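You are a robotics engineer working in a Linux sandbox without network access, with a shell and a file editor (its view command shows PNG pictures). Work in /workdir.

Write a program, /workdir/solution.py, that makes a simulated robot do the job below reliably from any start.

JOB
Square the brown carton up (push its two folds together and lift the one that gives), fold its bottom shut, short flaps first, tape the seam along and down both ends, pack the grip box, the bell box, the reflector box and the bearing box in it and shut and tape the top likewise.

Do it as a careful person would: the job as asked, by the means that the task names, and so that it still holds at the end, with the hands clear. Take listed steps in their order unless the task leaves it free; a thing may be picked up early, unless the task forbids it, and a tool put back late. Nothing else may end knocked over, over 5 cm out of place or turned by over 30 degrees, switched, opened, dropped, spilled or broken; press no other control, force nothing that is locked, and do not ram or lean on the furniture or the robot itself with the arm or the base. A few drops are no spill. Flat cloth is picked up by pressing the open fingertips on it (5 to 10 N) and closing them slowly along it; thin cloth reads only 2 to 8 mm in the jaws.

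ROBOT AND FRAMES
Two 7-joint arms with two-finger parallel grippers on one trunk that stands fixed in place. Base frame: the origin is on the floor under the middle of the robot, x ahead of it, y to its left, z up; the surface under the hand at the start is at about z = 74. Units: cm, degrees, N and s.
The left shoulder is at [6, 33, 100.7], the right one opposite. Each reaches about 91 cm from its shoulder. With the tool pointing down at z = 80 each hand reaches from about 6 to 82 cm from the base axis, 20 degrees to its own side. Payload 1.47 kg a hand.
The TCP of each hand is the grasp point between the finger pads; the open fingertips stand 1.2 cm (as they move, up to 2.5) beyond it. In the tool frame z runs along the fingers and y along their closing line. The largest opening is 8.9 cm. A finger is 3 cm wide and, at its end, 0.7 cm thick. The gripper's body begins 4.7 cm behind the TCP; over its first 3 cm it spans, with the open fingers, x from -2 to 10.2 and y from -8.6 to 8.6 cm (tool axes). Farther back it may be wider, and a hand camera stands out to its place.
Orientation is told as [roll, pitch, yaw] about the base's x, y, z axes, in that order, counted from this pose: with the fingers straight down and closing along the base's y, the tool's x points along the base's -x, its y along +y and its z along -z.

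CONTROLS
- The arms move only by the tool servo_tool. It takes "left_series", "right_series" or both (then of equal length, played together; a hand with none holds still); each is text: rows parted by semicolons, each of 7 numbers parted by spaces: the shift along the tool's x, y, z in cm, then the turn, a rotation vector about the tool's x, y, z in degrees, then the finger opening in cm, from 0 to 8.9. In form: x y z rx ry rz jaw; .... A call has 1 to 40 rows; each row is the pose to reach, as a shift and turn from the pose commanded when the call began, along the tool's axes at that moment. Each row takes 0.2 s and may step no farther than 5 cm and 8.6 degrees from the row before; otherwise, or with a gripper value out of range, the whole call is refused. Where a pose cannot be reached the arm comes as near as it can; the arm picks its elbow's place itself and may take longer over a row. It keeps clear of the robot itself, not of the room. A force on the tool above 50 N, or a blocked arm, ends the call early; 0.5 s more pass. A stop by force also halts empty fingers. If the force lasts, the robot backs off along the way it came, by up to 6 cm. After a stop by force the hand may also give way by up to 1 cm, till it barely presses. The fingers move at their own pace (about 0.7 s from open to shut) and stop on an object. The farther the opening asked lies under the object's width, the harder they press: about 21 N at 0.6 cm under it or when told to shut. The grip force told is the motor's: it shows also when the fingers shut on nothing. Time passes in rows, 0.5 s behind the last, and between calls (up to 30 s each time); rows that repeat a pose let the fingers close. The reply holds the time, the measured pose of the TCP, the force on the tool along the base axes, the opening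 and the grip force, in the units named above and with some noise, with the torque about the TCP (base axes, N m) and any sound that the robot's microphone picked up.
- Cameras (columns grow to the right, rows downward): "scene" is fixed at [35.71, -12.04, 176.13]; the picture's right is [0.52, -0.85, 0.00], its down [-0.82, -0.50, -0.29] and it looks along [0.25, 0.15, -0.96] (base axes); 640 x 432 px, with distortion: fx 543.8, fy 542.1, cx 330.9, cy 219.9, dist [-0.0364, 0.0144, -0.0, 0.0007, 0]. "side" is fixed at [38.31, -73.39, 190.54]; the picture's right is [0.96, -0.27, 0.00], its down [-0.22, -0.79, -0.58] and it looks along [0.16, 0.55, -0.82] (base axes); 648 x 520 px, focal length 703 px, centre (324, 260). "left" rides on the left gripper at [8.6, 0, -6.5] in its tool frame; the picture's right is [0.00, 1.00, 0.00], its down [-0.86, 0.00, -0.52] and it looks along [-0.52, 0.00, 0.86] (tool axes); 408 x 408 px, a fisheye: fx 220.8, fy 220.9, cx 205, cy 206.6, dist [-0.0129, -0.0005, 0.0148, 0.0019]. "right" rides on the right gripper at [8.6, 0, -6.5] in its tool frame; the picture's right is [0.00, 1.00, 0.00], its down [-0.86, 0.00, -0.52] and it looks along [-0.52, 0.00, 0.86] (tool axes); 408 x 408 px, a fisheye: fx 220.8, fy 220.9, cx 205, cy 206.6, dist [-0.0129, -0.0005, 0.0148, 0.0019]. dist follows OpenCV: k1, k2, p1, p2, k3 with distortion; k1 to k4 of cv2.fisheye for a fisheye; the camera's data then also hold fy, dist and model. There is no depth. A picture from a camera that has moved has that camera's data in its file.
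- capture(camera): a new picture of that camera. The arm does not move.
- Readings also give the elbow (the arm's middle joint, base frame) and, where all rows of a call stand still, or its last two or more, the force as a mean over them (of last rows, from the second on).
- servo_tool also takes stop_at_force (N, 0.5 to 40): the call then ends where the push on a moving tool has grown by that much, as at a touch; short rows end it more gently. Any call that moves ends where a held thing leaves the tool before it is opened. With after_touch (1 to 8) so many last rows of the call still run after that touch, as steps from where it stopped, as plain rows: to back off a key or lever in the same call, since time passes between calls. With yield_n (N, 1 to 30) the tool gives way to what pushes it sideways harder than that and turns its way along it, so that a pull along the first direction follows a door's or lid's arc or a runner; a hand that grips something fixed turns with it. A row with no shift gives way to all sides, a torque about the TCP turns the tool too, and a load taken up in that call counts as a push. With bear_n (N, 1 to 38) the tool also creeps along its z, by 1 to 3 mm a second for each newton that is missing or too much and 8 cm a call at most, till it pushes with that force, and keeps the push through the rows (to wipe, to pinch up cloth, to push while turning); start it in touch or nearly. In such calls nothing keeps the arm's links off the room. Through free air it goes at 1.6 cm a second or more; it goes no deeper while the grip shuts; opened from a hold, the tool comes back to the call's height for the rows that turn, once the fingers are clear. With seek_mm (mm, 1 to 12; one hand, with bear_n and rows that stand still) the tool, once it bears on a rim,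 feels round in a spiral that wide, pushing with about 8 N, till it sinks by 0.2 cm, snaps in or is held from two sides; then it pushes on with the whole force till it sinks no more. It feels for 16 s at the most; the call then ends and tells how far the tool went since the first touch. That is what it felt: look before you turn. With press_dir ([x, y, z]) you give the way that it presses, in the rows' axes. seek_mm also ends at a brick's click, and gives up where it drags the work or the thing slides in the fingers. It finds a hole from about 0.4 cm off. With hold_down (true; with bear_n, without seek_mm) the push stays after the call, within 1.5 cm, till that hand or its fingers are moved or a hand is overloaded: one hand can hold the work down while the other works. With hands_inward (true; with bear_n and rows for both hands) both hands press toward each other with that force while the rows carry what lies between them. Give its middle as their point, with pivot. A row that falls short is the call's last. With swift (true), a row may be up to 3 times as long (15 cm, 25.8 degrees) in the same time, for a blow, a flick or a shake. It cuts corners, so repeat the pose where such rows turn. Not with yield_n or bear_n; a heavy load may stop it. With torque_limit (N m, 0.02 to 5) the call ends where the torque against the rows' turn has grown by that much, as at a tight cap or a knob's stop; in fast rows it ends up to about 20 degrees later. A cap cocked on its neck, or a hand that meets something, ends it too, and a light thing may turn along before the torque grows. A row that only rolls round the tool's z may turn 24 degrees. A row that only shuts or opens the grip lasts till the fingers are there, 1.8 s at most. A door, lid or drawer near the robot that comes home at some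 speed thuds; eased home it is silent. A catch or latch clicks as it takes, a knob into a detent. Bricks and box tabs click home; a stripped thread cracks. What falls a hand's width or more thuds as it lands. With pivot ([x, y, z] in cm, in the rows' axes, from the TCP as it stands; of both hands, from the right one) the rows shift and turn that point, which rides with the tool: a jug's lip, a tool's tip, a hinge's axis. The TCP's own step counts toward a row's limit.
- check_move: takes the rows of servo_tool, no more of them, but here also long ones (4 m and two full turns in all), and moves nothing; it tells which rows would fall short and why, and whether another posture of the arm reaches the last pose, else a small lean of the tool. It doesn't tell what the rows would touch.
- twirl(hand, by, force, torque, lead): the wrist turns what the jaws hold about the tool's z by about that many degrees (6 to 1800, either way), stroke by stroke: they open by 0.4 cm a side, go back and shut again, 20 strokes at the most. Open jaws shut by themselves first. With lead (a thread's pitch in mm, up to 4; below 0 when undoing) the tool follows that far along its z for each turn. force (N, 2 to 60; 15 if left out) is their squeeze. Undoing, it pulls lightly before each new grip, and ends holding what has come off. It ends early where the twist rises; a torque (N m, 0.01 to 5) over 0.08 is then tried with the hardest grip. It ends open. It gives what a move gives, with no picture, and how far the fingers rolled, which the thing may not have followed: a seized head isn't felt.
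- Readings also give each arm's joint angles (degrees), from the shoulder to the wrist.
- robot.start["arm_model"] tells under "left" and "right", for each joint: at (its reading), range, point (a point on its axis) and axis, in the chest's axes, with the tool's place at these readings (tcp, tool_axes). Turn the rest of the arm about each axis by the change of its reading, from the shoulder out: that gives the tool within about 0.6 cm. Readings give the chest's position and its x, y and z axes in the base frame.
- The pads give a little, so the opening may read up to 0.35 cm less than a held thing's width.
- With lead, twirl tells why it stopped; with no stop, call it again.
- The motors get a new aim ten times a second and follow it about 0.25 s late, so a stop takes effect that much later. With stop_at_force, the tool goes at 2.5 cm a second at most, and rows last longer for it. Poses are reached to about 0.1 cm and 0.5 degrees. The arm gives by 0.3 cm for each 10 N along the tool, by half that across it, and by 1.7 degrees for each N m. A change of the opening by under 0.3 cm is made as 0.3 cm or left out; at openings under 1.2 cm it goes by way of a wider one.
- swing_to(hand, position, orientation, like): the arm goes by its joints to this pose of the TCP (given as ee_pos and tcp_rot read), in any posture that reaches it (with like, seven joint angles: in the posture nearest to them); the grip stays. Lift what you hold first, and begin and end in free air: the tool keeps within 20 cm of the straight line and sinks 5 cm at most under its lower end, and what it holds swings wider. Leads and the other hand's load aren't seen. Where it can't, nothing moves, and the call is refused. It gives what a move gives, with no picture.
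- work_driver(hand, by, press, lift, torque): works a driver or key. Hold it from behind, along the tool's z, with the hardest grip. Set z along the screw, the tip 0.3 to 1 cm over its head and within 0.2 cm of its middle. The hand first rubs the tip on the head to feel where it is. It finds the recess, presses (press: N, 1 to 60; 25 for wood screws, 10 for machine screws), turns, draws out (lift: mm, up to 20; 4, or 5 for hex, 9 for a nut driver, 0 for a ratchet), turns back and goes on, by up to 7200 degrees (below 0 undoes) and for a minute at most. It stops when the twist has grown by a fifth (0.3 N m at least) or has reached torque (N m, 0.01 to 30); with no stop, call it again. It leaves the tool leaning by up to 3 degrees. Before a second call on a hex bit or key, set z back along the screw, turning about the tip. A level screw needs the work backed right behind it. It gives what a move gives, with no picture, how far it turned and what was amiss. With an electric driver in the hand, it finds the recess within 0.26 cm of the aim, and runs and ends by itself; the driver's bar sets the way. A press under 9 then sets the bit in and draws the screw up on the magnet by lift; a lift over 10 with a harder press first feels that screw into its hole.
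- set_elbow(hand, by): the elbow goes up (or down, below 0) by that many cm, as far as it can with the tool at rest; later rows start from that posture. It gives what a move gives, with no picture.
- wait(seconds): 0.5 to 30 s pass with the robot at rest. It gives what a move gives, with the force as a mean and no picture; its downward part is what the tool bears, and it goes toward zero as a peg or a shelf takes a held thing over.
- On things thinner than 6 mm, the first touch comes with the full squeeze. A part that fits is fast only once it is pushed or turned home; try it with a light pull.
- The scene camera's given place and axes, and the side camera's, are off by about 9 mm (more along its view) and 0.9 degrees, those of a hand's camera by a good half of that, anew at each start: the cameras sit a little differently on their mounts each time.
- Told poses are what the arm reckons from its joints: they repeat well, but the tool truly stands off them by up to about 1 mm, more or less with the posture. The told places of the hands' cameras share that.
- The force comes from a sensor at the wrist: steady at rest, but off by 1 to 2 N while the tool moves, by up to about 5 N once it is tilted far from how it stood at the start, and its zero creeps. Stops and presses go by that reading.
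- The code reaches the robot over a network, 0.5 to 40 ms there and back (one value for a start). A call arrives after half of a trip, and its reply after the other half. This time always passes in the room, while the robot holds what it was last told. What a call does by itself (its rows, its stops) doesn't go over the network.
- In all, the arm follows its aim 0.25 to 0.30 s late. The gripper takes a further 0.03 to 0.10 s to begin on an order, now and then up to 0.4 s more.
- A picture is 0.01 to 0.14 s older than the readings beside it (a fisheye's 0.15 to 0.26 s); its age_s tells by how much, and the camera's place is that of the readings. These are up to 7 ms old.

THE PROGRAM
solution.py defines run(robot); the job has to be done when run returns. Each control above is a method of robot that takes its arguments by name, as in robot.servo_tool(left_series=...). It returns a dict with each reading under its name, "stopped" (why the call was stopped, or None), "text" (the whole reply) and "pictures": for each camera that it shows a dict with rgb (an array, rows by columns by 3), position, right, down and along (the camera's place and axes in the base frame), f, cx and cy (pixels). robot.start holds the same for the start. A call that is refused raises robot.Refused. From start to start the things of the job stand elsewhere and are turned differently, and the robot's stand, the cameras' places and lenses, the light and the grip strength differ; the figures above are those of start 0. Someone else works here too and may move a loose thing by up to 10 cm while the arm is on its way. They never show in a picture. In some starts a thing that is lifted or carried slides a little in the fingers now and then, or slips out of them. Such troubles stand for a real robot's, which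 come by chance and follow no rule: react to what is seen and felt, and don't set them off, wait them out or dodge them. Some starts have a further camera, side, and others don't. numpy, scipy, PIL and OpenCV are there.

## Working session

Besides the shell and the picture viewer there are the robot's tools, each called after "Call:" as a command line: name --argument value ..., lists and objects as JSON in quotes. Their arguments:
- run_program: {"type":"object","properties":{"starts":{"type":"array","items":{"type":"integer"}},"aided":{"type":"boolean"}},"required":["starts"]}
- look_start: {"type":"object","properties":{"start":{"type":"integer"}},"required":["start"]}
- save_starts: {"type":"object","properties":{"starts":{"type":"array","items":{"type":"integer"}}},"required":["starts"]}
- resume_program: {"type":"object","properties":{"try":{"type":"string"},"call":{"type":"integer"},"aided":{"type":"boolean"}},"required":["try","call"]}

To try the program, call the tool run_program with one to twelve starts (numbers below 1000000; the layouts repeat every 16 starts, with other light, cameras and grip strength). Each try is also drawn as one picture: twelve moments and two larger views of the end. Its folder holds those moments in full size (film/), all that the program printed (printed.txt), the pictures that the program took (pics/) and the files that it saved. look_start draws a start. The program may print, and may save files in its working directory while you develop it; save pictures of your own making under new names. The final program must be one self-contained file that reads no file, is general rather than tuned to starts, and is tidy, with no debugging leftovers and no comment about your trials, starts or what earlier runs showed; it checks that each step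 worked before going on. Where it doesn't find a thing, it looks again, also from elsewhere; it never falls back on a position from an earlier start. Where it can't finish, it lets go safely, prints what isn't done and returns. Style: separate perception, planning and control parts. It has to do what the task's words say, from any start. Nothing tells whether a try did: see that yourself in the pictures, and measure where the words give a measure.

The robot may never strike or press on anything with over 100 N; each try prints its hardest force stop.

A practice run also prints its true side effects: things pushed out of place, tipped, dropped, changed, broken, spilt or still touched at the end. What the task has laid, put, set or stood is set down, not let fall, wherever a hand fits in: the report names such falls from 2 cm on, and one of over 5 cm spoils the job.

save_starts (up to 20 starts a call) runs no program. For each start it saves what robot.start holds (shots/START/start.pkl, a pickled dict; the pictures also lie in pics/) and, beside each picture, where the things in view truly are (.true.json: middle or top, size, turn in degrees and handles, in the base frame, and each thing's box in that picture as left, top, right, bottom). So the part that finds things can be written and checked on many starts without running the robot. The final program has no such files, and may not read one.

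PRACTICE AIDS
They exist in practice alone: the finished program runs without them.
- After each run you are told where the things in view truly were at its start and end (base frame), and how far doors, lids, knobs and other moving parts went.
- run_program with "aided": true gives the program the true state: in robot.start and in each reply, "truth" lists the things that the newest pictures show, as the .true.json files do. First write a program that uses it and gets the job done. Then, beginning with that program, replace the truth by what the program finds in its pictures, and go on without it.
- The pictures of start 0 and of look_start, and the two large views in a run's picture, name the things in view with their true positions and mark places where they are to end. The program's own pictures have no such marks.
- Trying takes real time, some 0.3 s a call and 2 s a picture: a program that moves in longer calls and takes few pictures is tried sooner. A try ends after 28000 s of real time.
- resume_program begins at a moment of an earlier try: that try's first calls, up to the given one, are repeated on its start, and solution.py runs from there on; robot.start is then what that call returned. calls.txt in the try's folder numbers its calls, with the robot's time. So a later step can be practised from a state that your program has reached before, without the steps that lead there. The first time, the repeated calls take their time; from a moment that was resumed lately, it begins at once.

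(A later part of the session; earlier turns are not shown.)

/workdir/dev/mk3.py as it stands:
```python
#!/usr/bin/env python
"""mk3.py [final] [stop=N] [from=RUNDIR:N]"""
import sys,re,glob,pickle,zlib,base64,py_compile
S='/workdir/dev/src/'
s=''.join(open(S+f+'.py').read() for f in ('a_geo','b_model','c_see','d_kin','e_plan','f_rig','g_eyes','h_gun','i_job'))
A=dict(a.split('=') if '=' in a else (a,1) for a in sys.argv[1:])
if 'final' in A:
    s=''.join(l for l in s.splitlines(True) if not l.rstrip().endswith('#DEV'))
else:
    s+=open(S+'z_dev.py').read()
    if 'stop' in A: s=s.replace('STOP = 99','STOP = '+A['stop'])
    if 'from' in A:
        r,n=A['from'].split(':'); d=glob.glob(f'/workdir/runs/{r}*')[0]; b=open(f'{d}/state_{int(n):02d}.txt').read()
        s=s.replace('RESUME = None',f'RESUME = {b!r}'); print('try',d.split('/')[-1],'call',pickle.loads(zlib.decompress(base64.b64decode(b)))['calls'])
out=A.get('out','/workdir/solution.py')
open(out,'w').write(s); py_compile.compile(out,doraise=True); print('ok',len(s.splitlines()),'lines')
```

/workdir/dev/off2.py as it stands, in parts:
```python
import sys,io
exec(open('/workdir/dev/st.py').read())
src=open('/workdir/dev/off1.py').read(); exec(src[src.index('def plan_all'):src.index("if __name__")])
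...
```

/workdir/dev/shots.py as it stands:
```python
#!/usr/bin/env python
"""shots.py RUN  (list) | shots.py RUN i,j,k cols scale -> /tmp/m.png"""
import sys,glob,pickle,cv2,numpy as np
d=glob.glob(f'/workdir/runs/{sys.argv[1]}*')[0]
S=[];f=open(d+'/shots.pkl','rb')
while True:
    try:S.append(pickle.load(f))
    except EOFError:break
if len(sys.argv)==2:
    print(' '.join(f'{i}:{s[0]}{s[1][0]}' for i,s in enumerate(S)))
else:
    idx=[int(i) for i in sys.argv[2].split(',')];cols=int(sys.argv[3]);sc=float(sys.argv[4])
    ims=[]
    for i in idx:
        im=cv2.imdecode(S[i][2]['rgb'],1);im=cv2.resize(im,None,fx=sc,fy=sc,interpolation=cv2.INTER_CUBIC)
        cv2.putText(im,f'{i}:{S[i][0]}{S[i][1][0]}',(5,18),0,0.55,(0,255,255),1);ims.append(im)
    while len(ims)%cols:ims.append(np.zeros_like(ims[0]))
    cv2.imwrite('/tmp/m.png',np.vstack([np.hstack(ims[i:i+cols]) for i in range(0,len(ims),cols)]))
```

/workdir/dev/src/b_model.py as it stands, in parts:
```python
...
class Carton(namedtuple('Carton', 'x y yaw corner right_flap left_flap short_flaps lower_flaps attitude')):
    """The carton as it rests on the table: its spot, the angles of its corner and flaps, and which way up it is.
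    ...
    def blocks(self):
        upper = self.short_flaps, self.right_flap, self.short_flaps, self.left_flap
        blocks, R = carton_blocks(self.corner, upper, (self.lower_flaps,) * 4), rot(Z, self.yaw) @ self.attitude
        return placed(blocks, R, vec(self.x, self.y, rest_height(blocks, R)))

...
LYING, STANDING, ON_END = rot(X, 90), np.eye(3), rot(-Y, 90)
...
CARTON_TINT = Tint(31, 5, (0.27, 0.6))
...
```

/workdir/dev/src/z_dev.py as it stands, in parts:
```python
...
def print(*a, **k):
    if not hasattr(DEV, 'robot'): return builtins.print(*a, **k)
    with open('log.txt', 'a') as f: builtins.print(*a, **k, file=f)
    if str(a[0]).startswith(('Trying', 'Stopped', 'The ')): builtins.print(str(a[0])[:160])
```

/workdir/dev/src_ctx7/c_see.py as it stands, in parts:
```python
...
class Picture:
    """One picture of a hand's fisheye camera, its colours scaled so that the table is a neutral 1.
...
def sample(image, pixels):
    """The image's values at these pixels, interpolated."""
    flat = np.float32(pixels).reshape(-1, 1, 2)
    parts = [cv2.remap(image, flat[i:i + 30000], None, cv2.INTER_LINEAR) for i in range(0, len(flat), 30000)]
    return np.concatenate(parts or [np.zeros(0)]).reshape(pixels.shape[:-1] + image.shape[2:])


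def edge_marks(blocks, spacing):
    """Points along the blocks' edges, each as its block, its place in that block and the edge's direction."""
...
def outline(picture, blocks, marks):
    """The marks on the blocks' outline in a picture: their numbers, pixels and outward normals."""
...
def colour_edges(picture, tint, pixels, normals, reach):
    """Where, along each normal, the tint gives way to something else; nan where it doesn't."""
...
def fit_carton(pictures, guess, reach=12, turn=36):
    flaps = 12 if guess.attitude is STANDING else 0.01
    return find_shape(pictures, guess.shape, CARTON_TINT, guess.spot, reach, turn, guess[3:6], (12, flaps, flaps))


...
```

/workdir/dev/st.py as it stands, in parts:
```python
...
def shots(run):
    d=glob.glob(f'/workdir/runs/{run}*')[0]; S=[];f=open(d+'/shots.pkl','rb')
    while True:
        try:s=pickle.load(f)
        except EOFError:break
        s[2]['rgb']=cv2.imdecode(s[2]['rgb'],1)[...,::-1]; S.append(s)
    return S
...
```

View /tmp/m.png

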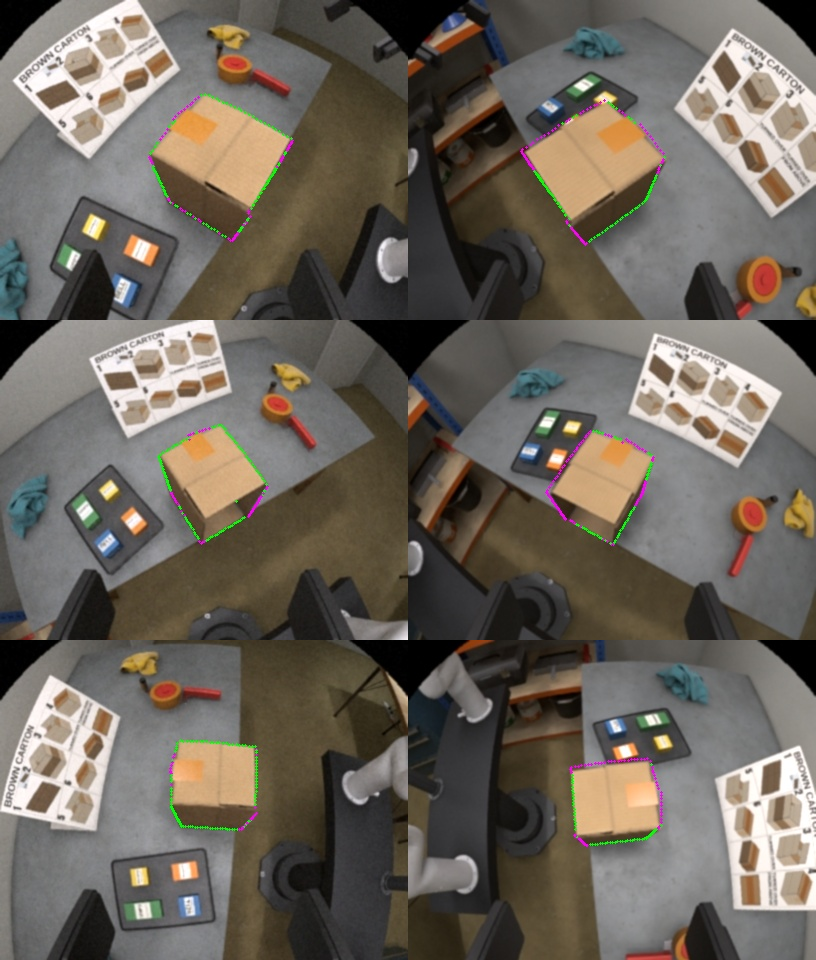

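```bash
cd /workdir; python dev/mk3.py; cat > /tmp/t.py <<'E'
exec(open('/workdir/dev/st.py').read())
S=shots('044_start39')
print(S[-1][3],S[-2][3])
for k in (-6,-4,-2):
    P=[Picture(s[2],s[3]) for s in (S[k],S[k+1])]
    g=Carton(60.1,-19.6,181.6,92,90,90,88,0,ON_END)
    f=fit_carton(P,g); print(f)
    c=Carton(*f.values,*g[6:]); b=c.blocks()
    for p in P:
        keep,px,n=outline(p,b,edge_marks(b,1.0)); off=colour_edges(p,CARTON_TINT,px,n,4)
        ins=sample(p.hsv,px-4*n)
        print('   n',len(off),'nan',np.isnan(off).sum(),'far',(np.abs(off)>1.3).sum(),'median',np.nanmedian(off).round(2),'inside hsv of nan',np.percentile(ins[np.isnan(off)],[25,75],axis=0).round(2).tolist(), 'of all',np.median(ins,0).round(2))
E
python /tmp/t.py; grep -h calibrated runs/044_*/log.txt | cut -c1-250
```

```text
ok 2269 lines
[ 0.59 -0.38  0.76  0.26  0.16  0.07] [0.1  0.52 1.24 0.24 0.22 0.27]
Fit(values=array([ 60.21, -19.53, 181.53,  92.41,  90.  ,  90.  ]), share=0.6085626911314985, count=199)
   n 160 nan 22 far 29 median -0.05 inside hsv of nan [[28.82, 0.46, 0.66], [31.02, 0.47, 0.68]] of all [30.89  0.43  1.5 ]
   n 158 nan 38 far 37 median -0.53 inside hsv of nan [[30.83, 0.49, 0.53], [32.5, 0.5, 0.54]] of all [31.59  0.41  1.32]
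Fit(values=array([ 60.14, -19.47, 180.91,  93.82,  90.  ,  90.  ]), share=0.638095238095238, count=134)
   n 106 nan 7 far 17 median -0.04 inside hsv of nan [[32.2, 0.42, 0.57], [33.34, 0.45, 0.65]] of all [30.51  0.42  0.87]
   n 104 nan 16 far 37 median -0.68 inside hsv of nan [[30.73, 0.37, 0.44], [31.36, 0.54, 0.81]] of all [31.07  0.39  1.04]
Fit(values=array([ 60.35, -19.51, 181.73,  93.38,  90.  ,  90.  ]), share=0.6777251184834123, count=143)
   n 106 nan 12 far 5 median 0.04 inside hsv of nan [[30.4, 0.45, 0.72], [32.0, 0.47, 0.78]] of all [31.18  0.45  0.79]
   n 105 nan 22 far 29 median -0.18 inside hsv of nan [[31.4, 0.41, 0.61], [32.22, 0.46, 1.24]] of all [31.63  0.4   1.38]
  calibrated Fit(values=array([ 63.82, -10.86,  73.48]), share=0.9981851179673321, count=1100) {'left': array([ 0.41,  0.29,  0.71, -0.4 , -0.7 ,  0.14]), 'right': array([ 0.11, -0.43,  0.57, -0.62, -0.3 , -0.03])}
  calibrated Fit(values=array([ 65.04,  -9.12, 104.39]), share=0.9980750721847931, count=1037) {'left': array([-0.42,  0.34,  0.05,  0.46,  0.34, -0.06]), 'right': array([ 0.11,  0.42, -0.73,  0.33,  0.17, -0.44])}
  calibrated Fit(values=array([ 58.27, -20.02,  89.81]), share=0.9991039426523297, count=1115) {'left': array([-0.42, -0.44, -0.35, -0.26,  0.79,  0.13]), 'right': array([-0.13,  0.16, -0.75,  0.  ,  0.15, -0.32])}
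  calibrated Fit(values=array([ 57.45, -24.74,  76.48]), share=0.9852941176470589, count=938) {'left': array([0.27, 0.01, 0.02, 0.21, 0.14, 0.39]), 'right': array([-0.58,  0.1 , -0.87, -0.17,  0.11,  0.12])}
  calibrated Fit(values=array([ 63.76, -22.28,  92.83]), share=0.9655172413793104, count=1232) {'left': array([-0.04,  0.11,  1.46,  0.18, -0.15,  0.13]), 'right': array([-0.17,  0.25, -0.42, -0.21,  0.07,  0.66])}
  calibrated Fit(values=array([ 60.96, -24.61,  83.53]), share=1.0, count=991) {'left': array([ 0.41, -0.32, -0.36,  0.42,  0.05,  0.24]), 'right': array([-0.27,  0.04,  1.21,  0.69, -0.36, -0.9 ])}
  calibrated Fit(values=array([ 66.7 , -11.01, 107.74]), share=0.998109640831758, count=1056) {'left': array([-0.12, -0.38, -0.27, -0.39, -0.06,  0.03]), 'right': array([-0.17,  0.17,  0.78, -0.28,  0.42, -0.6 ])}
  calibrated Fit(values=array([ 63.97, -13.37,  96.52]), share=0.9732758620689655, count=1129) {'left': array([ 0.03, -0.45, -0.41, -0.26,  0.64, -0.  ]), 'right': array([ 0.6 ,  0.08,  0.78, -0.48, -0.59,  0.22])}
  calibrated Fit(values=array([ 66.62, -28.14,  55.5 ]), share=0.9981325863678805, count=1069) {'left': array([0.1 , 0.52, 1.24, 0.24, 0.22, 0.27]), 'right': array([ 0.59, -0.38,  0.76,  0.26,  0.16,  0.07])}
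  calibrated Fit(values=array([ 57.35, -21.66,  83.02]), share=0.997134670487106, count=1044) {'left': array([ 0.07,  0.13, -0.58, -0.16,  0.41,  0.03]), 'right': array([ 0.29,  0.14,  0.35, -0.1 , -0.22, -0.57])}
```

```bash
cd /workdir; cat > dev/shares.py <<'E'
import sys,glob,re,collections
D=collections.defaultdict(list)
for pat in sys.argv[1:]:
  for f in glob.glob(f'/workdir/runs/{pat}*/log.txt'):
    L=open(f).read().splitlines(); step=0
    for i,l in enumerate(L):
        if l.startswith('==='): step=int(l.split()[1])
        if l.strip()=='carton':
            v=[]
            for m in L[i+1:i+4]:
                g=re.match(r'\s+\[.*\] ([\d.]+) (\d+)',m)
                if g: v.append((float(g[1]),int(g[2])))
            D[step,'carton'].append(max(v,key=lambda a:a[1]*a[0]**2)[0])
        if l.startswith('  confirm'): D[step,'confirm'].append(float(l.split()[-2]))
        if l.startswith('  inside'): D[step,'inside'].append(float(re.search(r'\] ([\d.]+) \d+',l)[1]))
        if l.startswith('  find'): D[step,'find'].append(float(re.search(r'\] ([\d.]+) \d+',l)[1]))
for k in sorted(D): v=sorted(D[k]); print(k,len(v),v[:6],v[len(v)//2])
E
python dev/shares.py 044
```

```text
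(0, 'find') 1 [0.88] 0.88
(1, 'carton') 47 [0.84, 0.84, 0.84, 0.86, 0.86, 0.88] 0.98
(1, 'confirm') 47 [0.76, 0.77, 0.78, 0.78, 0.78, 0.79] 0.84
(2, 'carton') 9 [0.84, 0.88, 0.92, 0.93, 0.94, 0.94] 0.94
(2, 'confirm') 9 [0.72, 0.77, 0.78, 0.86, 0.86, 0.87] 0.86
(3, 'carton') 9 [0.76, 0.79, 0.83, 0.84, 0.85, 0.85] 0.85
(3, 'confirm') 9 [0.53, 0.58, 0.65, 0.69, 0.69, 0.7] 0.69
(4, 'carton') 9 [0.88, 0.89, 0.89, 0.9, 0.9, 0.92] 0.9
(4, 'confirm') 9 [0.53, 0.59, 0.62, 0.63, 0.65, 0.66] 0.65
(5, 'carton') 9 [0.88, 0.92, 0.95, 0.96, 0.97, 0.98] 0.97
(5, 'confirm') 9 [0.74, 0.77, 0.81, 0.82, 0.84, 0.85] 0.84
(6, 'carton') 12 [0.9, 0.93, 0.93, 0.94, 0.94, 0.95] 0.96
(6, 'confirm') 24 [0.82, 0.84, 0.91, 0.91, 0.92, 0.92] 0.94
(6, 'find') 24 [0.0, 0.0, 0.0, 0.0, 0.0, 0.0] 0.84
(7, 'carton') 18 [0.65, 0.65, 0.67, 0.67, 0.73, 0.75] 0.88
(7, 'confirm') 15 [0.68, 0.7, 0.74, 0.76, 0.78, 0.81] 0.84
(8, 'carton') 7 [0.9, 0.91, 0.91, 0.92, 0.93, 0.94] 0.92
(8, 'confirm') 7 [0.76, 0.78, 0.79, 0.8, 0.81, 0.81] 0.8
(9, 'carton') 14 [0.88, 0.89, 0.89, 0.91, 0.91, 0.91] 0.92
(9, 'confirm') 21 [0.85, 0.85, 0.85, 0.87, 0.88, 0.93] 0.95
(9, 'find') 7 [0.88, 0.88, 0.92, 0.95, 0.97, 0.97] 0.95
(9, 'inside') 14 [0.69, 0.7, 0.7, 0.78, 0.8, 0.8] 0.89
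(10, 'carton') 8 [0.87, 0.89, 0.91, 0.92, 0.93, 0.94] 0.93
(10, 'confirm') 15 [0.74, 0.81, 0.82, 0.82, 0.82, 0.82] 0.84
(10, 'find') 8 [0.77, 0.82, 0.82, 0.82, 0.98, 1.0] 0.98
(10, 'inside') 15 [0.68, 0.69, 0.69, 0.73, 0.76, 0.78] 0.85
(11, 'carton') 14 [0.89, 0.89, 0.91, 0.91, 0.91, 0.91] 0.93
(11, 'confirm') 21 [0.63, 0.75, 0.77, 0.78, 0.79, 0.82] 0.94
(11, 'find') 7 [0.61, 0.75, 0.79, 0.79, 0.88, 0.9] 0.79
(11, 'inside') 42 [0.64, 0.65, 0.68, 0.68, 0.69, 0.69] 0.93
(12, 'carton') 7 [0.89, 0.91, 0.91, 0.91, 0.94, 0.95] 0.91
(12, 'confirm') 15 [0.85, 0.89, 0.92, 0.92, 0.93, 0.94] 0.95
(12, 'find') 10 [0.37, 0.38, 0.62, 0.65, 0.65, 0.69] 0.69
(12, 'inside') 28 [0.64, 0.66, 0.66, 0.68, 0.69, 0.69] 0.98
(13, 'carton') 7 [0.95, 0.96, 0.97, 0.97, 0.97, 0.99] 0.97
(13, 'confirm') 7 [0.62, 0.66, 0.66, 0.66, 0.72, 0.74] 0.66
(14, 'carton') 7 [0.94, 0.97, 0.97, 0.98, 0.99, 0.99] 0.98
(14, 'confirm') 7 [0.76, 0.77, 0.79, 0.84, 0.91, 0.91] 0.84
(15, 'carton') 8 [0.84, 0.92, 0.94, 0.95, 0.95, 0.96] 0.95
(15, 'confirm') 16 [0.91, 0.93, 0.94, 0.94, 0.94, 0.94] 0.96
(15, 'find') 15 [0.92, 0.95, 0.95, 0.95, 0.95, 0.95] 0.96
```

```bash
cd /workdir/runs; for s in 30 37; do echo "#### $s"; awk '/=== 6 /{f=1} /=== 7 /{f=0} f' 044_start$s/log.txt | grep -v "^    roll" | grep -v "press 15" | cut -c1-200 | head -48; done
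```

```text
#### 30
=== 6 tape the bottom: call 162 clock 400.9 cpu 30
  find tape gun [ 51.1 -54.7   0.2] 0.96 157 TRUE [51.1, -54.7, 76.9] 0.0 tilt 0
  costs [1.9 0.7 0.5] chose 2 0.5
  costs [0.  0.1 8.2 0.3 0.4 0.5] chose 0 0.0
  costs [0.  0.1 0.2] chose 0 0.0
  costs [0.  0.1 0.2 2.4] chose 0 0.0
  confirm [0.  0.  0.2] 0.95 112
  slip [ 0.06 -0.    0.06 -0.13] TRUE handle [ 0.18 -0.08  2.83] centre [9.46 1.6  2.91] pitch -0.5
  confirm [0.  0.  0.1] 0.94 83
  slip [ 0.11 -0.    0.1  -0.04] TRUE handle [0.17 0.08 2.84] centre [9.54 1.75 2.94] pitch -0.6
    stop: stopped in row 2 (left hand): the held thing left the tool; the commanded pose is now the measured one
  slip [ -0.15   0.     1.93 -29.58] TRUE handle [10.4  -0.17  2.66] centre [19.77  1.45  2.35] pitch 1.9
    stop: stopped in row 28 (right hand): the force on the tool passed its limit at 64 N (the readings are from after the stop); the commanded pose is now the measured one [[34.6, -35.5, -33.0, 138.3,
left_ee_pos: [54.13, 33.37, 113.45]
left_tcp_rot: [0.1, 47.9, 171.5]
left_wrist_force: [-0.3, 0.8, 0.0]
left_wrist_torque: [-0.06, -0.06, -0.07]
left_gripper_width: 6.01
left_grip_force: 0.0
left_joint angles: [34.6, -35.5, -33.0, 138.3, -25.7, 25.8, 8.4]
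left_elbow: [-3.39, 43.01, 127.1]
right_ee_pos: [56.15, -53.1, 76.95]
right_tcp_rot: [-11.9, -6.0, 177.5]
right_wrist_force: [-2.3, -1.4, 5.4]
right_wrist_torque: [-0.35, 0.21, -0.12]
right_gripper_width: 2.2
right_grip_force: 27.6
right_joint angles: [-2.8, 39.1, -26.5, 98.9, 29.4, 59.5, -40.5]
right_elbow: [28.0, -36.39, 120.51]
left joints allow a turn about the tool's z of: [210.0, -230.0]
right joints allow a turn about the tool's z of: [230.0, -180.0]
chest position: [0.0, 0.01, 100.71]
chest axes: [[1.0, 0.0, 0.0], [0.0, 1.0, -0.0002], [0.0, 0.0002, 1.0]]
stops so far: 1, the hardest at 64 N
stopped in row 28 (right 
Trying to tape the bottom: stopped in row 28 (right hand): the force on the tool passed its limit at 64 N (the readings are from after the stop); the commanded pose is now the measured one.
     in <lambda>:1800 > tape:2080 > put_back:1729 > move:1711 > move:1507 call 211
  carton
     [ 58.8  -8.9 197.9  89.7  53.3  89.3] 0.85 218
     [ 58.8  -8.9 198.   89.7  52.3  53.3] 0.90 212
     TRUE [58.9, -8.9, 90.1] 18.0 bbf=53 btf=2 bw=90 fbf=53 ftf=0 lbf=87 ltf=0 lw=90 rbf=96 rtf=-0 rw=90
  find tape gun [ 51.1 -54.7   0.2] 0.0 0 TRUE [49.0, -23.3, 108.9] 72.0 tilt 88
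  find tape gun [ 51.1 -54.7   0.2] 0.0 0 TRUE [49.0, -23.3, 108.9] 72.0 tilt 88
  find tape gun [ 51.1 -54.7   0.2] 0.0 0 TRUE [49.0, -23.3, 108.9] 72.0 tilt 88
  find tape gun [ 51.1 -54.7   0.2] 0.0 0 TRUE [49.0, -23.3, 108.9] 72.0 tilt 88
Trying to tape the bottom: the tape gun is not found.
     in <lambda>:1800 > tape:2041 > find_gun:1890 > locate:1884 > find:1656 call 236
  find tape gun [ 51.1 -54.7   0.2] 0.0 0 TRUE [49.0, -23.3, 108.9] 72.0 tilt 88
#### 37
=== 6 tape the bottom: call 156 clock 376.8 cpu 31
  find tape gun [ 51.6 -44.2  22.7] 0.98 128 TRUE [51.6, -44.1, 76.9] 22.0 tilt 0
  costs [11.5  2.7  1. ] chose 2 1.0
  costs [0.1 0.1 7.6 0.3 0.4 0.5] chose 0 0.1
  costs [0.  0.1 0.2] chose 0 0.0
  costs [0.  0.1 0.2 0.3] chose 2 0.2
  confirm [-0.1 -0.1  0. ] 0.92 112
  slip [ 0.   -0.    0.26  0.46] TRUE handle [0.09 0.06 2.95] centre [9.42 1.73 2.91] pitch 0.3
  confirm [ 0.1  0.1 -0.2] 0.99 83
  slip [-0.03 -0.    0.51  1.26] TRUE handle [0.06 0.02 2.92] centre [9.36 1.73 2.96] pitch -0.2
    stop: stopped in row 17 (left hand): the force on the tool passed its limit at 52 N (the readings are from after the stop); the commanded pose is now the measured one [[-65.7, -23.0, 111.5, 135.7,
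left_ee_pos: [49.4, -7.05, 95.43]
left_tcp_rot: [1.3, 51.5, 155.8]
left_wrist_force: [-1.0, 1.5, 6.2]
left_mean force: [-3.11, -0.91, 50.52]
left_wrist_torque: [-0.03, -0.1, 0.09]
left_gripper_width: 5.98
left_grip_force: 4.8
left_joint angles: [-65.7, -23.0, 111.5, 135.7, 12.4, -11.5, 18.8]
left_elbow: [4.98, 18.9, 126.92]
right_ee_pos: [57.6, -22.13, 115.55]
right_tcp_rot: [-36.8, -59.1, 142.4]
right_wrist_force: [-1.4, -0.2, -4.0]
right_mean force: [-1.09, -0.46, -4.38]
right_wrist_torque: [-0.06, 0.06, -0.17]
right_gripper_width: 2.2
right_grip_force: 28.2
right_joint angles: [-9.5, 20.3, -5.1, 79.6, 61.9, 108.7, 49.8]
right_elbow: [20.8, -35.89, 126.4]
left joints allow a turn about the tool's z of: [300.0, -320.0]
right joints allow a turn about the tool's z of: [120.0, -220.0]
chest position: [-0.0, -0.01, 100.71]
chest axes: [[1.0, 0.0, 0.0001], [0.0, 1.0, -0.0001], 
    stop: stopped in row 1 (left hand): the held thing left the tool; the commanded pose is now the measured one
  slip [-0.04 -0.    0.31  0.68] TRUE handle [0.03 0.06 2.88] centre [9.42 1.69 2.97] pitch -0.6
  laid [ 1.9 -0.5  1.3]
Trying to tape the bottom: stopped in row 17 (left hand): the force on the tool passed its limit at 52 N (the readings are from after the stop); the commanded pose is now the measured one.
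     in <lambda>:1800 > tape:2062 > hold_down:2087 > move:1507 call 188
  carton
     [ 55.3  -7.5 198.   90.8  81.4  91.9] 0.85 182
     [ 55.3  -7.5 197.9  90.8  50.9  51.3] 0.93 211
     TRUE [55.3, -7.5, 90.1] 18.0 bbf=51 btf=-1 bw=90 fbf=51 ftf=1 lbf=88 ltf=0 lw=90 rbf=90 rtf=1 rw=90
  find tape gun [ 51.6 -44.1  22.6] 0.96 130 TRUE [51.6, -44.0, 76.9] 22.0 tilt 0
  costs [8.8 2.1 1.1] chose 2 1.1
  costs [0.1 0.1 7.4 0.3 0.4 0.5] chose 0 0.1
  costs [0.  0.1 0.2] chose 0 0.0
  costs [0.  0.1 0.2 0.3] chose 2 0.2
  confirm [-0.1 -0.  -0. ] 0.93 113
```

```bash
cd /workdir/runs; awk '/=== 6 /{f=1} /=== 7 /{f=0} f' 044_start30/log.txt | sed -n 10,50p | cut -c1-150 | grep -vE "^(left|right)_|^chest"; python ../dev/shots.py 044_start30 | tail -3
```

```text
  slip [ 0.11 -0.    0.1  -0.04] TRUE handle [0.17 0.08 2.84] centre [9.54 1.75 2.94] pitch -0.6
    press 15 [-3.1] [0.]
    press 15 [-0.2] [-0.25]
    roll [-11.6  85.5] 72 F [-1.2  0.1  0.3] n 1.2 shift [-0.3  0. ] w 2.2 0 L [-0.4  0.7 15. ] at [-10.79   0.    85.42]
    roll [-11.6  85.5] 72 F [-5.   0.1  0. ] n 5.0 shift [ 0.13 -0.  ] w 2.2 0 L [-0.6  1.  15. ] at [-10.79   0.13  85.44]
    roll [-11.6  86.3] 72 F [-3.8  0.3 -0.7] n 3.8 shift [ 0.16 -0.  ] w 2.2 0 L [-0.2  1.  14.9] at [-10.65   0.1   86.25]
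    roll [-11.6  86.3] 72 F [-4.6  0.2 -0.3] n 4.6 shift [ 0.36 -0.  ] w 2.2 0 L [-0.4  1.1 15. ] at [-10.62   0.14  86.32]
    roll [-11.6  87.2] 72 F [-4.6  0.7 -0.7] n 4.6 shift [ 0.44 -0.  ] w 2.2 0 L [-0.4  1.2 14.8] at [-10.45   0.11  87.11]
    roll [-11.6  88. ] 72 F [-3.4  0.2 -0.2] n 3.4 shift [ 0.53 -0.  ] w 2.2 0 L [ 0.   1.3 14.6] at [-10.29   0.08  87.94]
    roll [-11.6  88. ] 72 F [-4.8  0.3 -0.7] n 4.8 shift [ 0.79 -0.  ] w 2.2 0 L [-1.   1.1 15.1] at [-10.2    0.12  88.06]
    roll [-11.6  88.8] 72 F [-4.3  0.5 -1.2] n 4.3 shift [ 0.84 -0.  ] w 2.2 0 L [-1.3  1.2 15.1] at [-10.08   0.19  88.73]
    roll [-11.6  88.8] 72 F [-4.9  0.7 -0.8] n 4.9 shift [ 0.97 -0.  ] w 2.2 0 L [-1.6  1.3 15.1] at [-10.05   0.22  88.77]
    roll [-11.6  89.7] 72 F [-4.5  0.5 -0.2] n 4.5 shift [ 1.01 -0.  ] w 2.2 0 L [ 0.4  0.1 14.3] at [-9.96  0.1  89.67]
    roll [-11.6  90.5] 72 F [-3.5  0.3  0. ] n 3.5 shift [ 1.1 -0. ] w 2.2 0 L [ 0.5  0.2 14.2] at [-9.73  0.05 90.46]
    roll [-11.6  90.5] 72 F [-4.9  0.3  0.2] n 4.9 shift [ 1.35 -0.  ] w 2.2 0 L [ 0.1  0.5 14.2] at [-9.66  0.13 90.49]
    roll [-11.4  91.3] 72 F [-4.6  0.6 -0.4] n 4.0 shift [ 1.39 -0.  ] w 2.2 0 L [-0.7  0.8 14.6] at [-9.43  0.1  91.19]
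    roll [-11.4  91.3] 72 F [-5.1  0.6  0. ] n 4.7 shift [ 1.61 -0.1 ] w 2.2 0 L [-0.7  1.  14.6] at [-9.29  0.2  91.15]
    roll [-10.9  91.9] 72 F [-5.9  0.3 -0.3] n 3.5 shift [ 1.75 -0.17] w 2.2 0 L [-2.   1.4 15. ] at [-9.07  0.21 91.62]
    roll [-10.9  91.9] 72 F [-6.5  0.3  0.2] n 4.3 shift [ 1.88 -0.32] w 2.23 0 L [-1.7  1.4 14.9] at [-9.    0.18 91.56]
    roll [-10.9  91.9] 72 F [-6.4  0.1  0.2] n 4.3 shift [ 1.96 -0.42] w 2.23 0 L [-1.7  1.3 14.8] at [-8.97  0.18 91.56]
    stop: stopped in row 2 (left hand): the held thing left the tool; the commanded pose is now the measured one
  slip [ -0.15   0.     1.93 -29.58] TRUE handle [10.4  -0.17  2.66] centre [19.77  1.45  2.35] pitch 1.9
    stop: stopped in row 28 (right hand): the force on the tool passed its limit at 64 N (the readings are from after the stop); the commanded pose is
left joints allow a turn about the tool's z of: [210.0, -230.0]
right joints allow a turn about the tool's z of: [230.0, -180.0]
0:5l 1:6r 2:11l 3:13l 4:15l 5:20r 6:22r 7:24r 8:28l 9:33l 10:34r 11:47l 12:48r 13:53l 14:54r 15:68l 16:69r 17:74l 18:75r 19:90l 20:91r 21:96l 22:97r 23:108l 24:109r 25:114l 26:115r 27:127l 28:128r 29:132r 30:143l 31:144r 32:149l 33:150r 34:161l 35:162r 36:166r 37:171r 38:176r 39:178l 40:181r 41:210r 42:219l 43:220r 44:224r 45:228r 46:232r 47:236r 48:241r 49:245r 50:249r 51:253r 52:258r 53:262r 54:266r 55:270r
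```

```bash
cd /workdir; python dev/shots.py 044_start30 38,39,40,41 4 0.75 >/dev/null; ls runs/044_start30 runs/044_start30/film runs/044_start30/pics | tr '\n' ' ' | cut -c1-1500; sed -n 176,213p runs/044_start30/calls.txt | tr '\n' ';'
```

```text
runs/044_start30: bench.png calls.txt film film.png fit_0028.jpg fit_0048.jpg fit_0069.jpg fit_0091.jpg fit_0109.jpg fit_0128.jpg fit_0144.jpg fit_0162.jpg fit_0220.jpg log.txt pics printed.txt shots.pkl solution.py state_01.txt state_02.txt state_03.txt state_04.txt state_05.txt state_06.txt  runs/044_start30/film: 00_0s.png 01_25s.png 02_50s.png 03_86s.png 04_121s.png 05_153s.png 06_194s.png 07_245s.png 08_319s.png 09_450s.png 10_553s.png 11_618s.png  runs/044_start30/pics: 000_left.json 000_left.png 000_right.json 000_right.png 000_scene.json 000_scene.png 000_side.json 000_side.png 007_left.json 007_left.png 008_right.json 008_right.png 014_left.json 014_left.png 017_left.json 017_left.png 019_left.json 019_left.png 026_right.json 026_right.png 028_right.json 028_right.png 031_right.json 031_right.png 036_left.json 036_left.png 043_left.json 043_left.png 044_right.json 044_right.png 061_left.json 061_left.png 062_right.json 062_right.png 069_left.json 069_left.png 070_right.json 070_right.png 088_left.json 088_left.png 089_right.json 089_right.png 095_left.json 095_left.png 096_right.json 096_right.png 116_left.json 116_left.png 117_right.json 117_right.png 123_left.json 123_left.png 124_right.json 124_right.png 137_left.json 137_left.png 138_right.json 138_right.png 144_left.json 144_left.png 145_right.json 145_right.png 160_left.json 160_left.png 161_right.json 161_right.png 166_right.json 166_right.png 178_left.json 178_left.png 179_right.json 179_right.png 185_left.js
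176 427.3 s capture;177 430.7 s servo_tool;178 430.7 s capture;179 435.2 s servo_tool;180 438.0 s servo_tool;181 438.1 s capture;182 439.3 s servo_tool;183 440.2 s servo_tool;184 444.4 s servo_tool;185 445.8 s servo_tool;186 450.0 s servo_tool;187 452.0 s servo_tool;188 453.4 s servo_tool;189 454.9 s servo_tool;190 456.3 s servo_tool;191 457.9 s servo_tool;192 459.5 s servo_tool;193 460.9 s servo_tool;194 462.4 s servo_tool;195 463.8 s servo_tool;196 465.4 s servo_tool;197 467.0 s servo_tool;198 468.4 s servo_tool;199 470.0 s servo_tool;200 471.4 s servo_tool;201 472.7 s servo_tool;202 474.1 s servo_tool;203 475.5 s servo_tool;204 477.1 s servo_tool;205 478.5 s servo_tool;206 481.4 s servo_tool;207 484.4 s servo_tool;208 486.8 s servo_tool;209 492.8 s servo_tool;210 492.8 s capture;211 498.9 s servo_tool;212 498.9 s capture;213 500.5 s servo_tool;
```

View /tmp/m.png

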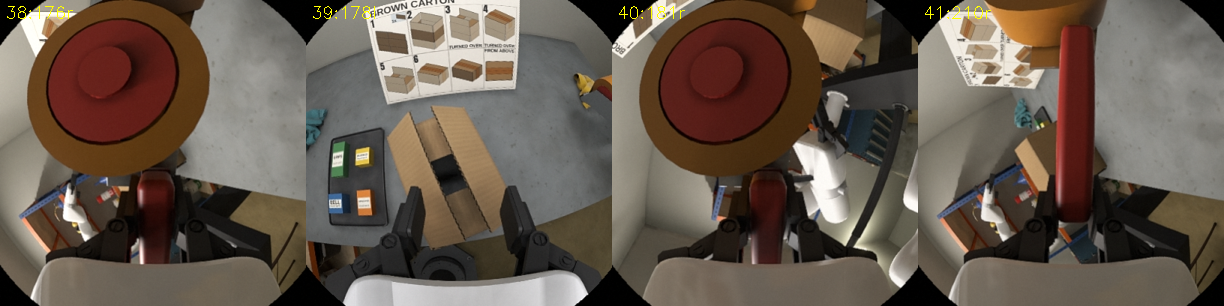

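```bash
cd /workdir/runs; awk '/=== 5 /{f=1} /=== 6 /{f=0} f' 044_start30/log.txt | tail -3 | cut -c1-150;  for s in 32 ; do awk '/=== 6 /{f=1} /=== 7 /{f=0} f' 044_start$s/log.txt | grep "roll" | head -12| cut -c1-150; done; echo; for s in 33 34; do echo == $s; awk '/=== 15 /{f=1} f' 044_start$s/log.txt | grep -vE "^(left|right)_|^chest|costs" | awk '/Trying/{for(i=n-7;i<n;i++)print a[i]; print} {a[n++]=$0}' | cut -c1-150 | head -20; done; echo == 37;  awk '/=== 6 /{f=1} /=== 7 /{f=0} f' 044_start37/log.txt | grep -vE "^(left|right)_|^chest|costs" | awk '/Trying/{if(k++)for(i=n-8;i<n;i++)print a[i]; print} {a[n++]=$0}' | cut -c1-150
```

```text
     [ 54.2 -16.1 196.4  92.4  52.5  51.1] 0.98 229
     [ 54.2 -16.1 196.4  92.6   7.   40. ] 0.70 192
     TRUE [54.1, -16.2, 90.1] 17.0 bbf=51 btf=0 bw=92 fbf=52 ftf=0 lbf=88 ltf=0 lw=88 rbf=96 rtf=-0 rw=88
    roll [-11.6  85.5] 72 F [-7.5 -0.2  0.2] n 7.5 shift [-0.3  0. ] w 2.2 0 L [-2.6  0.9 15. ] at [-11.76   0.13  85.65]
    roll [-11.6  86.3] 72 F [-4.2 -0.1 -0.9] n 4.2 shift [-0.63  0.  ] w 2.2 0 L [-0.6  0.1 14.8] at [-11.62   0.19  86.28]
    roll [-11.6  86.3] 72 F [-5.3 -0.1 -0.1] n 5.3 shift [-0.49  0.  ] w 2.2 0 L [-1.3  0.3 15. ] at [-11.6    0.2   86.33]
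    roll [-11.6  87.2] 72 F [-3.   0.   0.5] n 3.0 shift [-0.51  0.  ] w 2.2 0 L [-0.6  0.5 15. ] at [-11.41   0.15  87.22]
    roll [-11.6  87.2] 72 F [-4.9  0.   1.3] n 4.9 shift [-0.2 -0. ] w 2.2 0 L [-1.1  0.3 15. ] at [-11.47   0.12  87.25]
    roll [-11.6  88. ] 72 F [-5.  -0.1 -0.5] n 5.0 shift [-0.16 -0.  ] w 2.2 0 L [-0.8  0.4 14.9] at [-11.27   0.17  88.02]
    roll [-11.6  88.8] 72 F [-4.   0.1 -0.7] n 4.0 shift [-0.13 -0.  ] w 2.2 1 L [-1.   0.4 15.1] at [-11.2    0.16  88.83]
    roll [-11.6  88.8] 72 F [-5.1  0.2 -0.6] n 5.1 shift [ 0.05 -0.  ] w 2.2 1 L [-1.   0.5 14.8] at [-11.18   0.17  88.86]
    roll [-11.6  89.7] 72 F [-5.1 -0.1 -0.9] n 5.1 shift [ 0.07 -0.  ] w 2.2 1 L [-1.2  0.7 14.8] at [-11.18   0.14  89.65]
    roll [-11.6  90.5] 72 F [-4.9  0.1 -0.7] n 4.9 shift [ 0.08 -0.  ] w 2.2 0 L [-1.2  0.6 14.7] at [-11.18   0.14  90.51]
    roll [-11.4  91.3] 72 F [-4.2  0.3  2.3] n 4.8 shift [ 0.12 -0.  ] w 2.23 1 L [-1.1  0.8 15. ] at [-10.92   0.08  91.43]
    roll [-10.9  91.9] 72 F [-4.3  0.2  1.7] n 4.1 shift [ 0.25 -0.06] w 2.23 0 L [-0.9  0.8 15. ] at [-10.52   0.17  91.89]

== 33
    roll [-8.  85.5] 72 F [-6.6 -1.1  4. ] n 4.0 shift [ 0.43 -0.76] w 2.51 0 L [-1.7  2.  15.1] at [-8.56 -0.2  85.15]
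    roll [-8.  85.5] 72 F [-6.6 -1.1  4.2] n 4.2 shift [ 0.43 -0.83] w 2.51 0 L [-1.4  2.1 15. ] at [-8.59 -0.19 85.11]
    roll [-8.  85.5] 72 F [-6.2 -0.9  5.4] n 5.4 shift [ 0.43 -0.9 ] w 2.51 0 L [-1.5  2.4 15.1] at [-8.65 -0.19 85.07]
    roll [-6.  85.5] 72 F [-1.8  0.1 14. ] n 14.0 shift [ 0.43 -0.95] w 2.59 0 L [-1.1  2.1 14.9] at [-6.53 -0.04 85.5 ]
    stop: stopped in row 2 (left hand): the held thing left the tool; the commanded pose is now the measured one
  slip [0.3  0.   0.11 0.27] TRUE handle [ 0.32 -0.    3.04] centre [9.66 1.67 2.92] pitch 0.8
  laid [0.6 0.4 2.7]
Trying to tape the top: the roller does not meet the carton where it should.
    roll [-8.  85.5] 72 F [-6.6 -0.8  5.6] n 5.6 shift [ 0.46 -0.71] w 2.48 0 L [-3.3  4.7 14.8] at [-8.7  -0.02 85.35]
    roll [-6.  85.5] 72 F [-1.9 -0.3 13.5] n 13.5 shift [ 0.46 -0.75] w 2.51 0 L [-2.9  4.3 14.6] at [-6.44  0.02 85.59]
    roll [-4.  85.5] 72 F [-1.6 -0.2 12.5] n 12.5 shift [ 0.46 -0.68] w 2.51 1 L [-2.9  4.4 14.4] at [-4.36  0.04 85.62]
    stop: stopped in row 4 (left hand): the held thing left the tool; the commanded pose is now the measured one
    roll [-2.  85.5] 67 F [-1.7 -0.9 20.2] n 20.2 shift [ 0.   -0.61] w 2.32 0 L [ 0.1  0.  -0.1] at [-2.83 -0.1  85.7 ]
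  slip [0.28 0.   0.09 0.71] TRUE handle [0.31 0.01 3.05] centre [9.64 1.7  2.82] pitch 1.4
  laid [-0.6  0.7  4.8]
Trying to tape the top: the roller does not meet the carton where it should.
== 34
    roll [-2.  85.5] 67 F [-0.2  0.3 -0.2] n -0.2 shift [ 0.   -1.62] w 2.2 0 L [-0.1  0.   0. ] at [-1.68 -0.07 83.59]
    roll [-2.  85.5] 67 F [-0.   0.4 -0.2] n -0.2 shift [ 0.  -1.7] w 2.2 0 L [-0.2  0.  -0.2] at [-1.69 -0.06 83.58]
    roll [-2.  85.5] 67 F [-0.   0.4  0. ] n 0.0 shift [ 0.   -1.78] w 2.2 0 L [-0.3  0.  -0.1] at [-1.71 -0.06 83.5 ]
    roll [-2.  85.5] 67 F [-0.   0.4  0. ] n 0.0 shift [ 0.   -1.87] w 2.2 0 L [-0.2  0.   0.1] at [-1.77 -0.02 83.4 ]
    roll [-2.  85.5] 67 F [-0.1  0.5  0.1] n 0.1 shift [ 0.   -1.95] w 2.2 0 L [-0.2  0.1 -0.1] at [-1.75 -0.04 83.31]
  slip [ 0.4  -0.    1.05  8.54] TRUE handle [0.87 0.03 3.69] centre [10.14  1.77  2.4 ] pitch 8.0
  laid [-1.   3.8  4.5]
Trying to tape the top: the roller does not meet the carton where it should.
Trying to tape the top: the roller does not meet the carton where it should.
     in <lambda>:1800 > tape:2066 > roll:1767 call 610
  carton
     [ 50.8  -4.4 175.2  87.7  86.6  90.7] 0.68 130
     [ 50.8  -4.4 175.5  88.   45.9  45.4] 0.84 136
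     TRUE [51.1, -4.4, 74.8] 176.0 bbf=90 btf=46 bw=92 fbf=90 ftf=45 lbf=90 ltf=88 lw=88 rbf=90 rtf=88 rw=88
  find tape gun [ 64.9 -52.4  18. ] 0.95 122 TRUE [64.7, -52.5, 76.9] 18.0 tilt 0
Trying to tape the top: it is out of reach.
     [ 50.8  -4.4 175.2  87.7  86.6  90.7] 0.68 130
     [ 50.8  -4.4 175.5  88.   45.9  45.4] 0.84 136
     TRUE [51.1, -4.4, 74.8] 176.0 bbf=90 btf=46 bw=92 fbf=90 ftf=45 lbf=90 ltf=88 lw=88 rbf=90 rtf=88 rw=88
  find tape gun [ 64.9 -52.4  18. ] 0.95 122 TRUE [64.7, -52.5, 76.9] 18.0 tilt 0
== 37
Trying to tape the bottom: stopped in row 17 (left hand): the force on the tool passed its limit at 52 N (the readings are from after the stop); the c
    press 15 [-32.1] [0.]
    press 15 [-25.3] [-0.6]
    press 15 [-17.3] [-1.2]
    press 15 [-9.2] [-1.8]
    press 15 [-2.7] [-2.4]
    stop: stopped in row 2 (left hand): the held thing left the tool; the commanded pose is now the measured one
  slip [-0.09 -0.    0.33  0.67] TRUE handle [ 0.04 -0.01  3.01] centre [9.36 1.69 2.91] pitch 0.6
  laid [2.  1.3 1.8]
Trying to tape the bottom: the hands do not feel what they should press on.
    roll [11.5 90.2] 40 F [ 0.9 -0.4 12. ] n 0.9 shift [-0.83  0.14] w 2.3 0 L [ 1.4  0.6 14.1] at [ 9.27 -0.06 91.74]
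    roll [11.5 90.2] 40 F [ 1.  -0.2 12.6] n 1.0 shift [-1.11  0.14] w 2.3 0 L [ 1.5  0.5 14. ] at [ 8.87  0.01 91.74]
    roll [11.5 90.2] 40 F [ 0.6 -0.5 11.6] n 0.6 shift [-1.39  0.14] w 2.3 1 L [ 1.4  0.7 13.8] at [ 8.65 -0.   91.75]
    roll [11.5 90.2] 40 F [ 0.7 -0.1 12.2] n 0.7 shift [-1.67  0.14] w 2.3 1 L [ 1.3  0.6 14. ] at [ 8.37 -0.01 91.75]
    stop: stopped in row 2 (left hand): the held thing left the tool; the commanded pose is now the measured one
  slip [ 0.02 -0.    0.29  0.48] TRUE handle [ 0.16 -0.02  2.83] centre [9.44 1.72 2.93] pitch -0.6
    stop: stopped in row 15 (right hand): the held thing left the tool; the commanded pose is now the measured one
  laid [0.8 0.4 0.3]
Trying to tape the bottom: the roller does not press on the carton.
```

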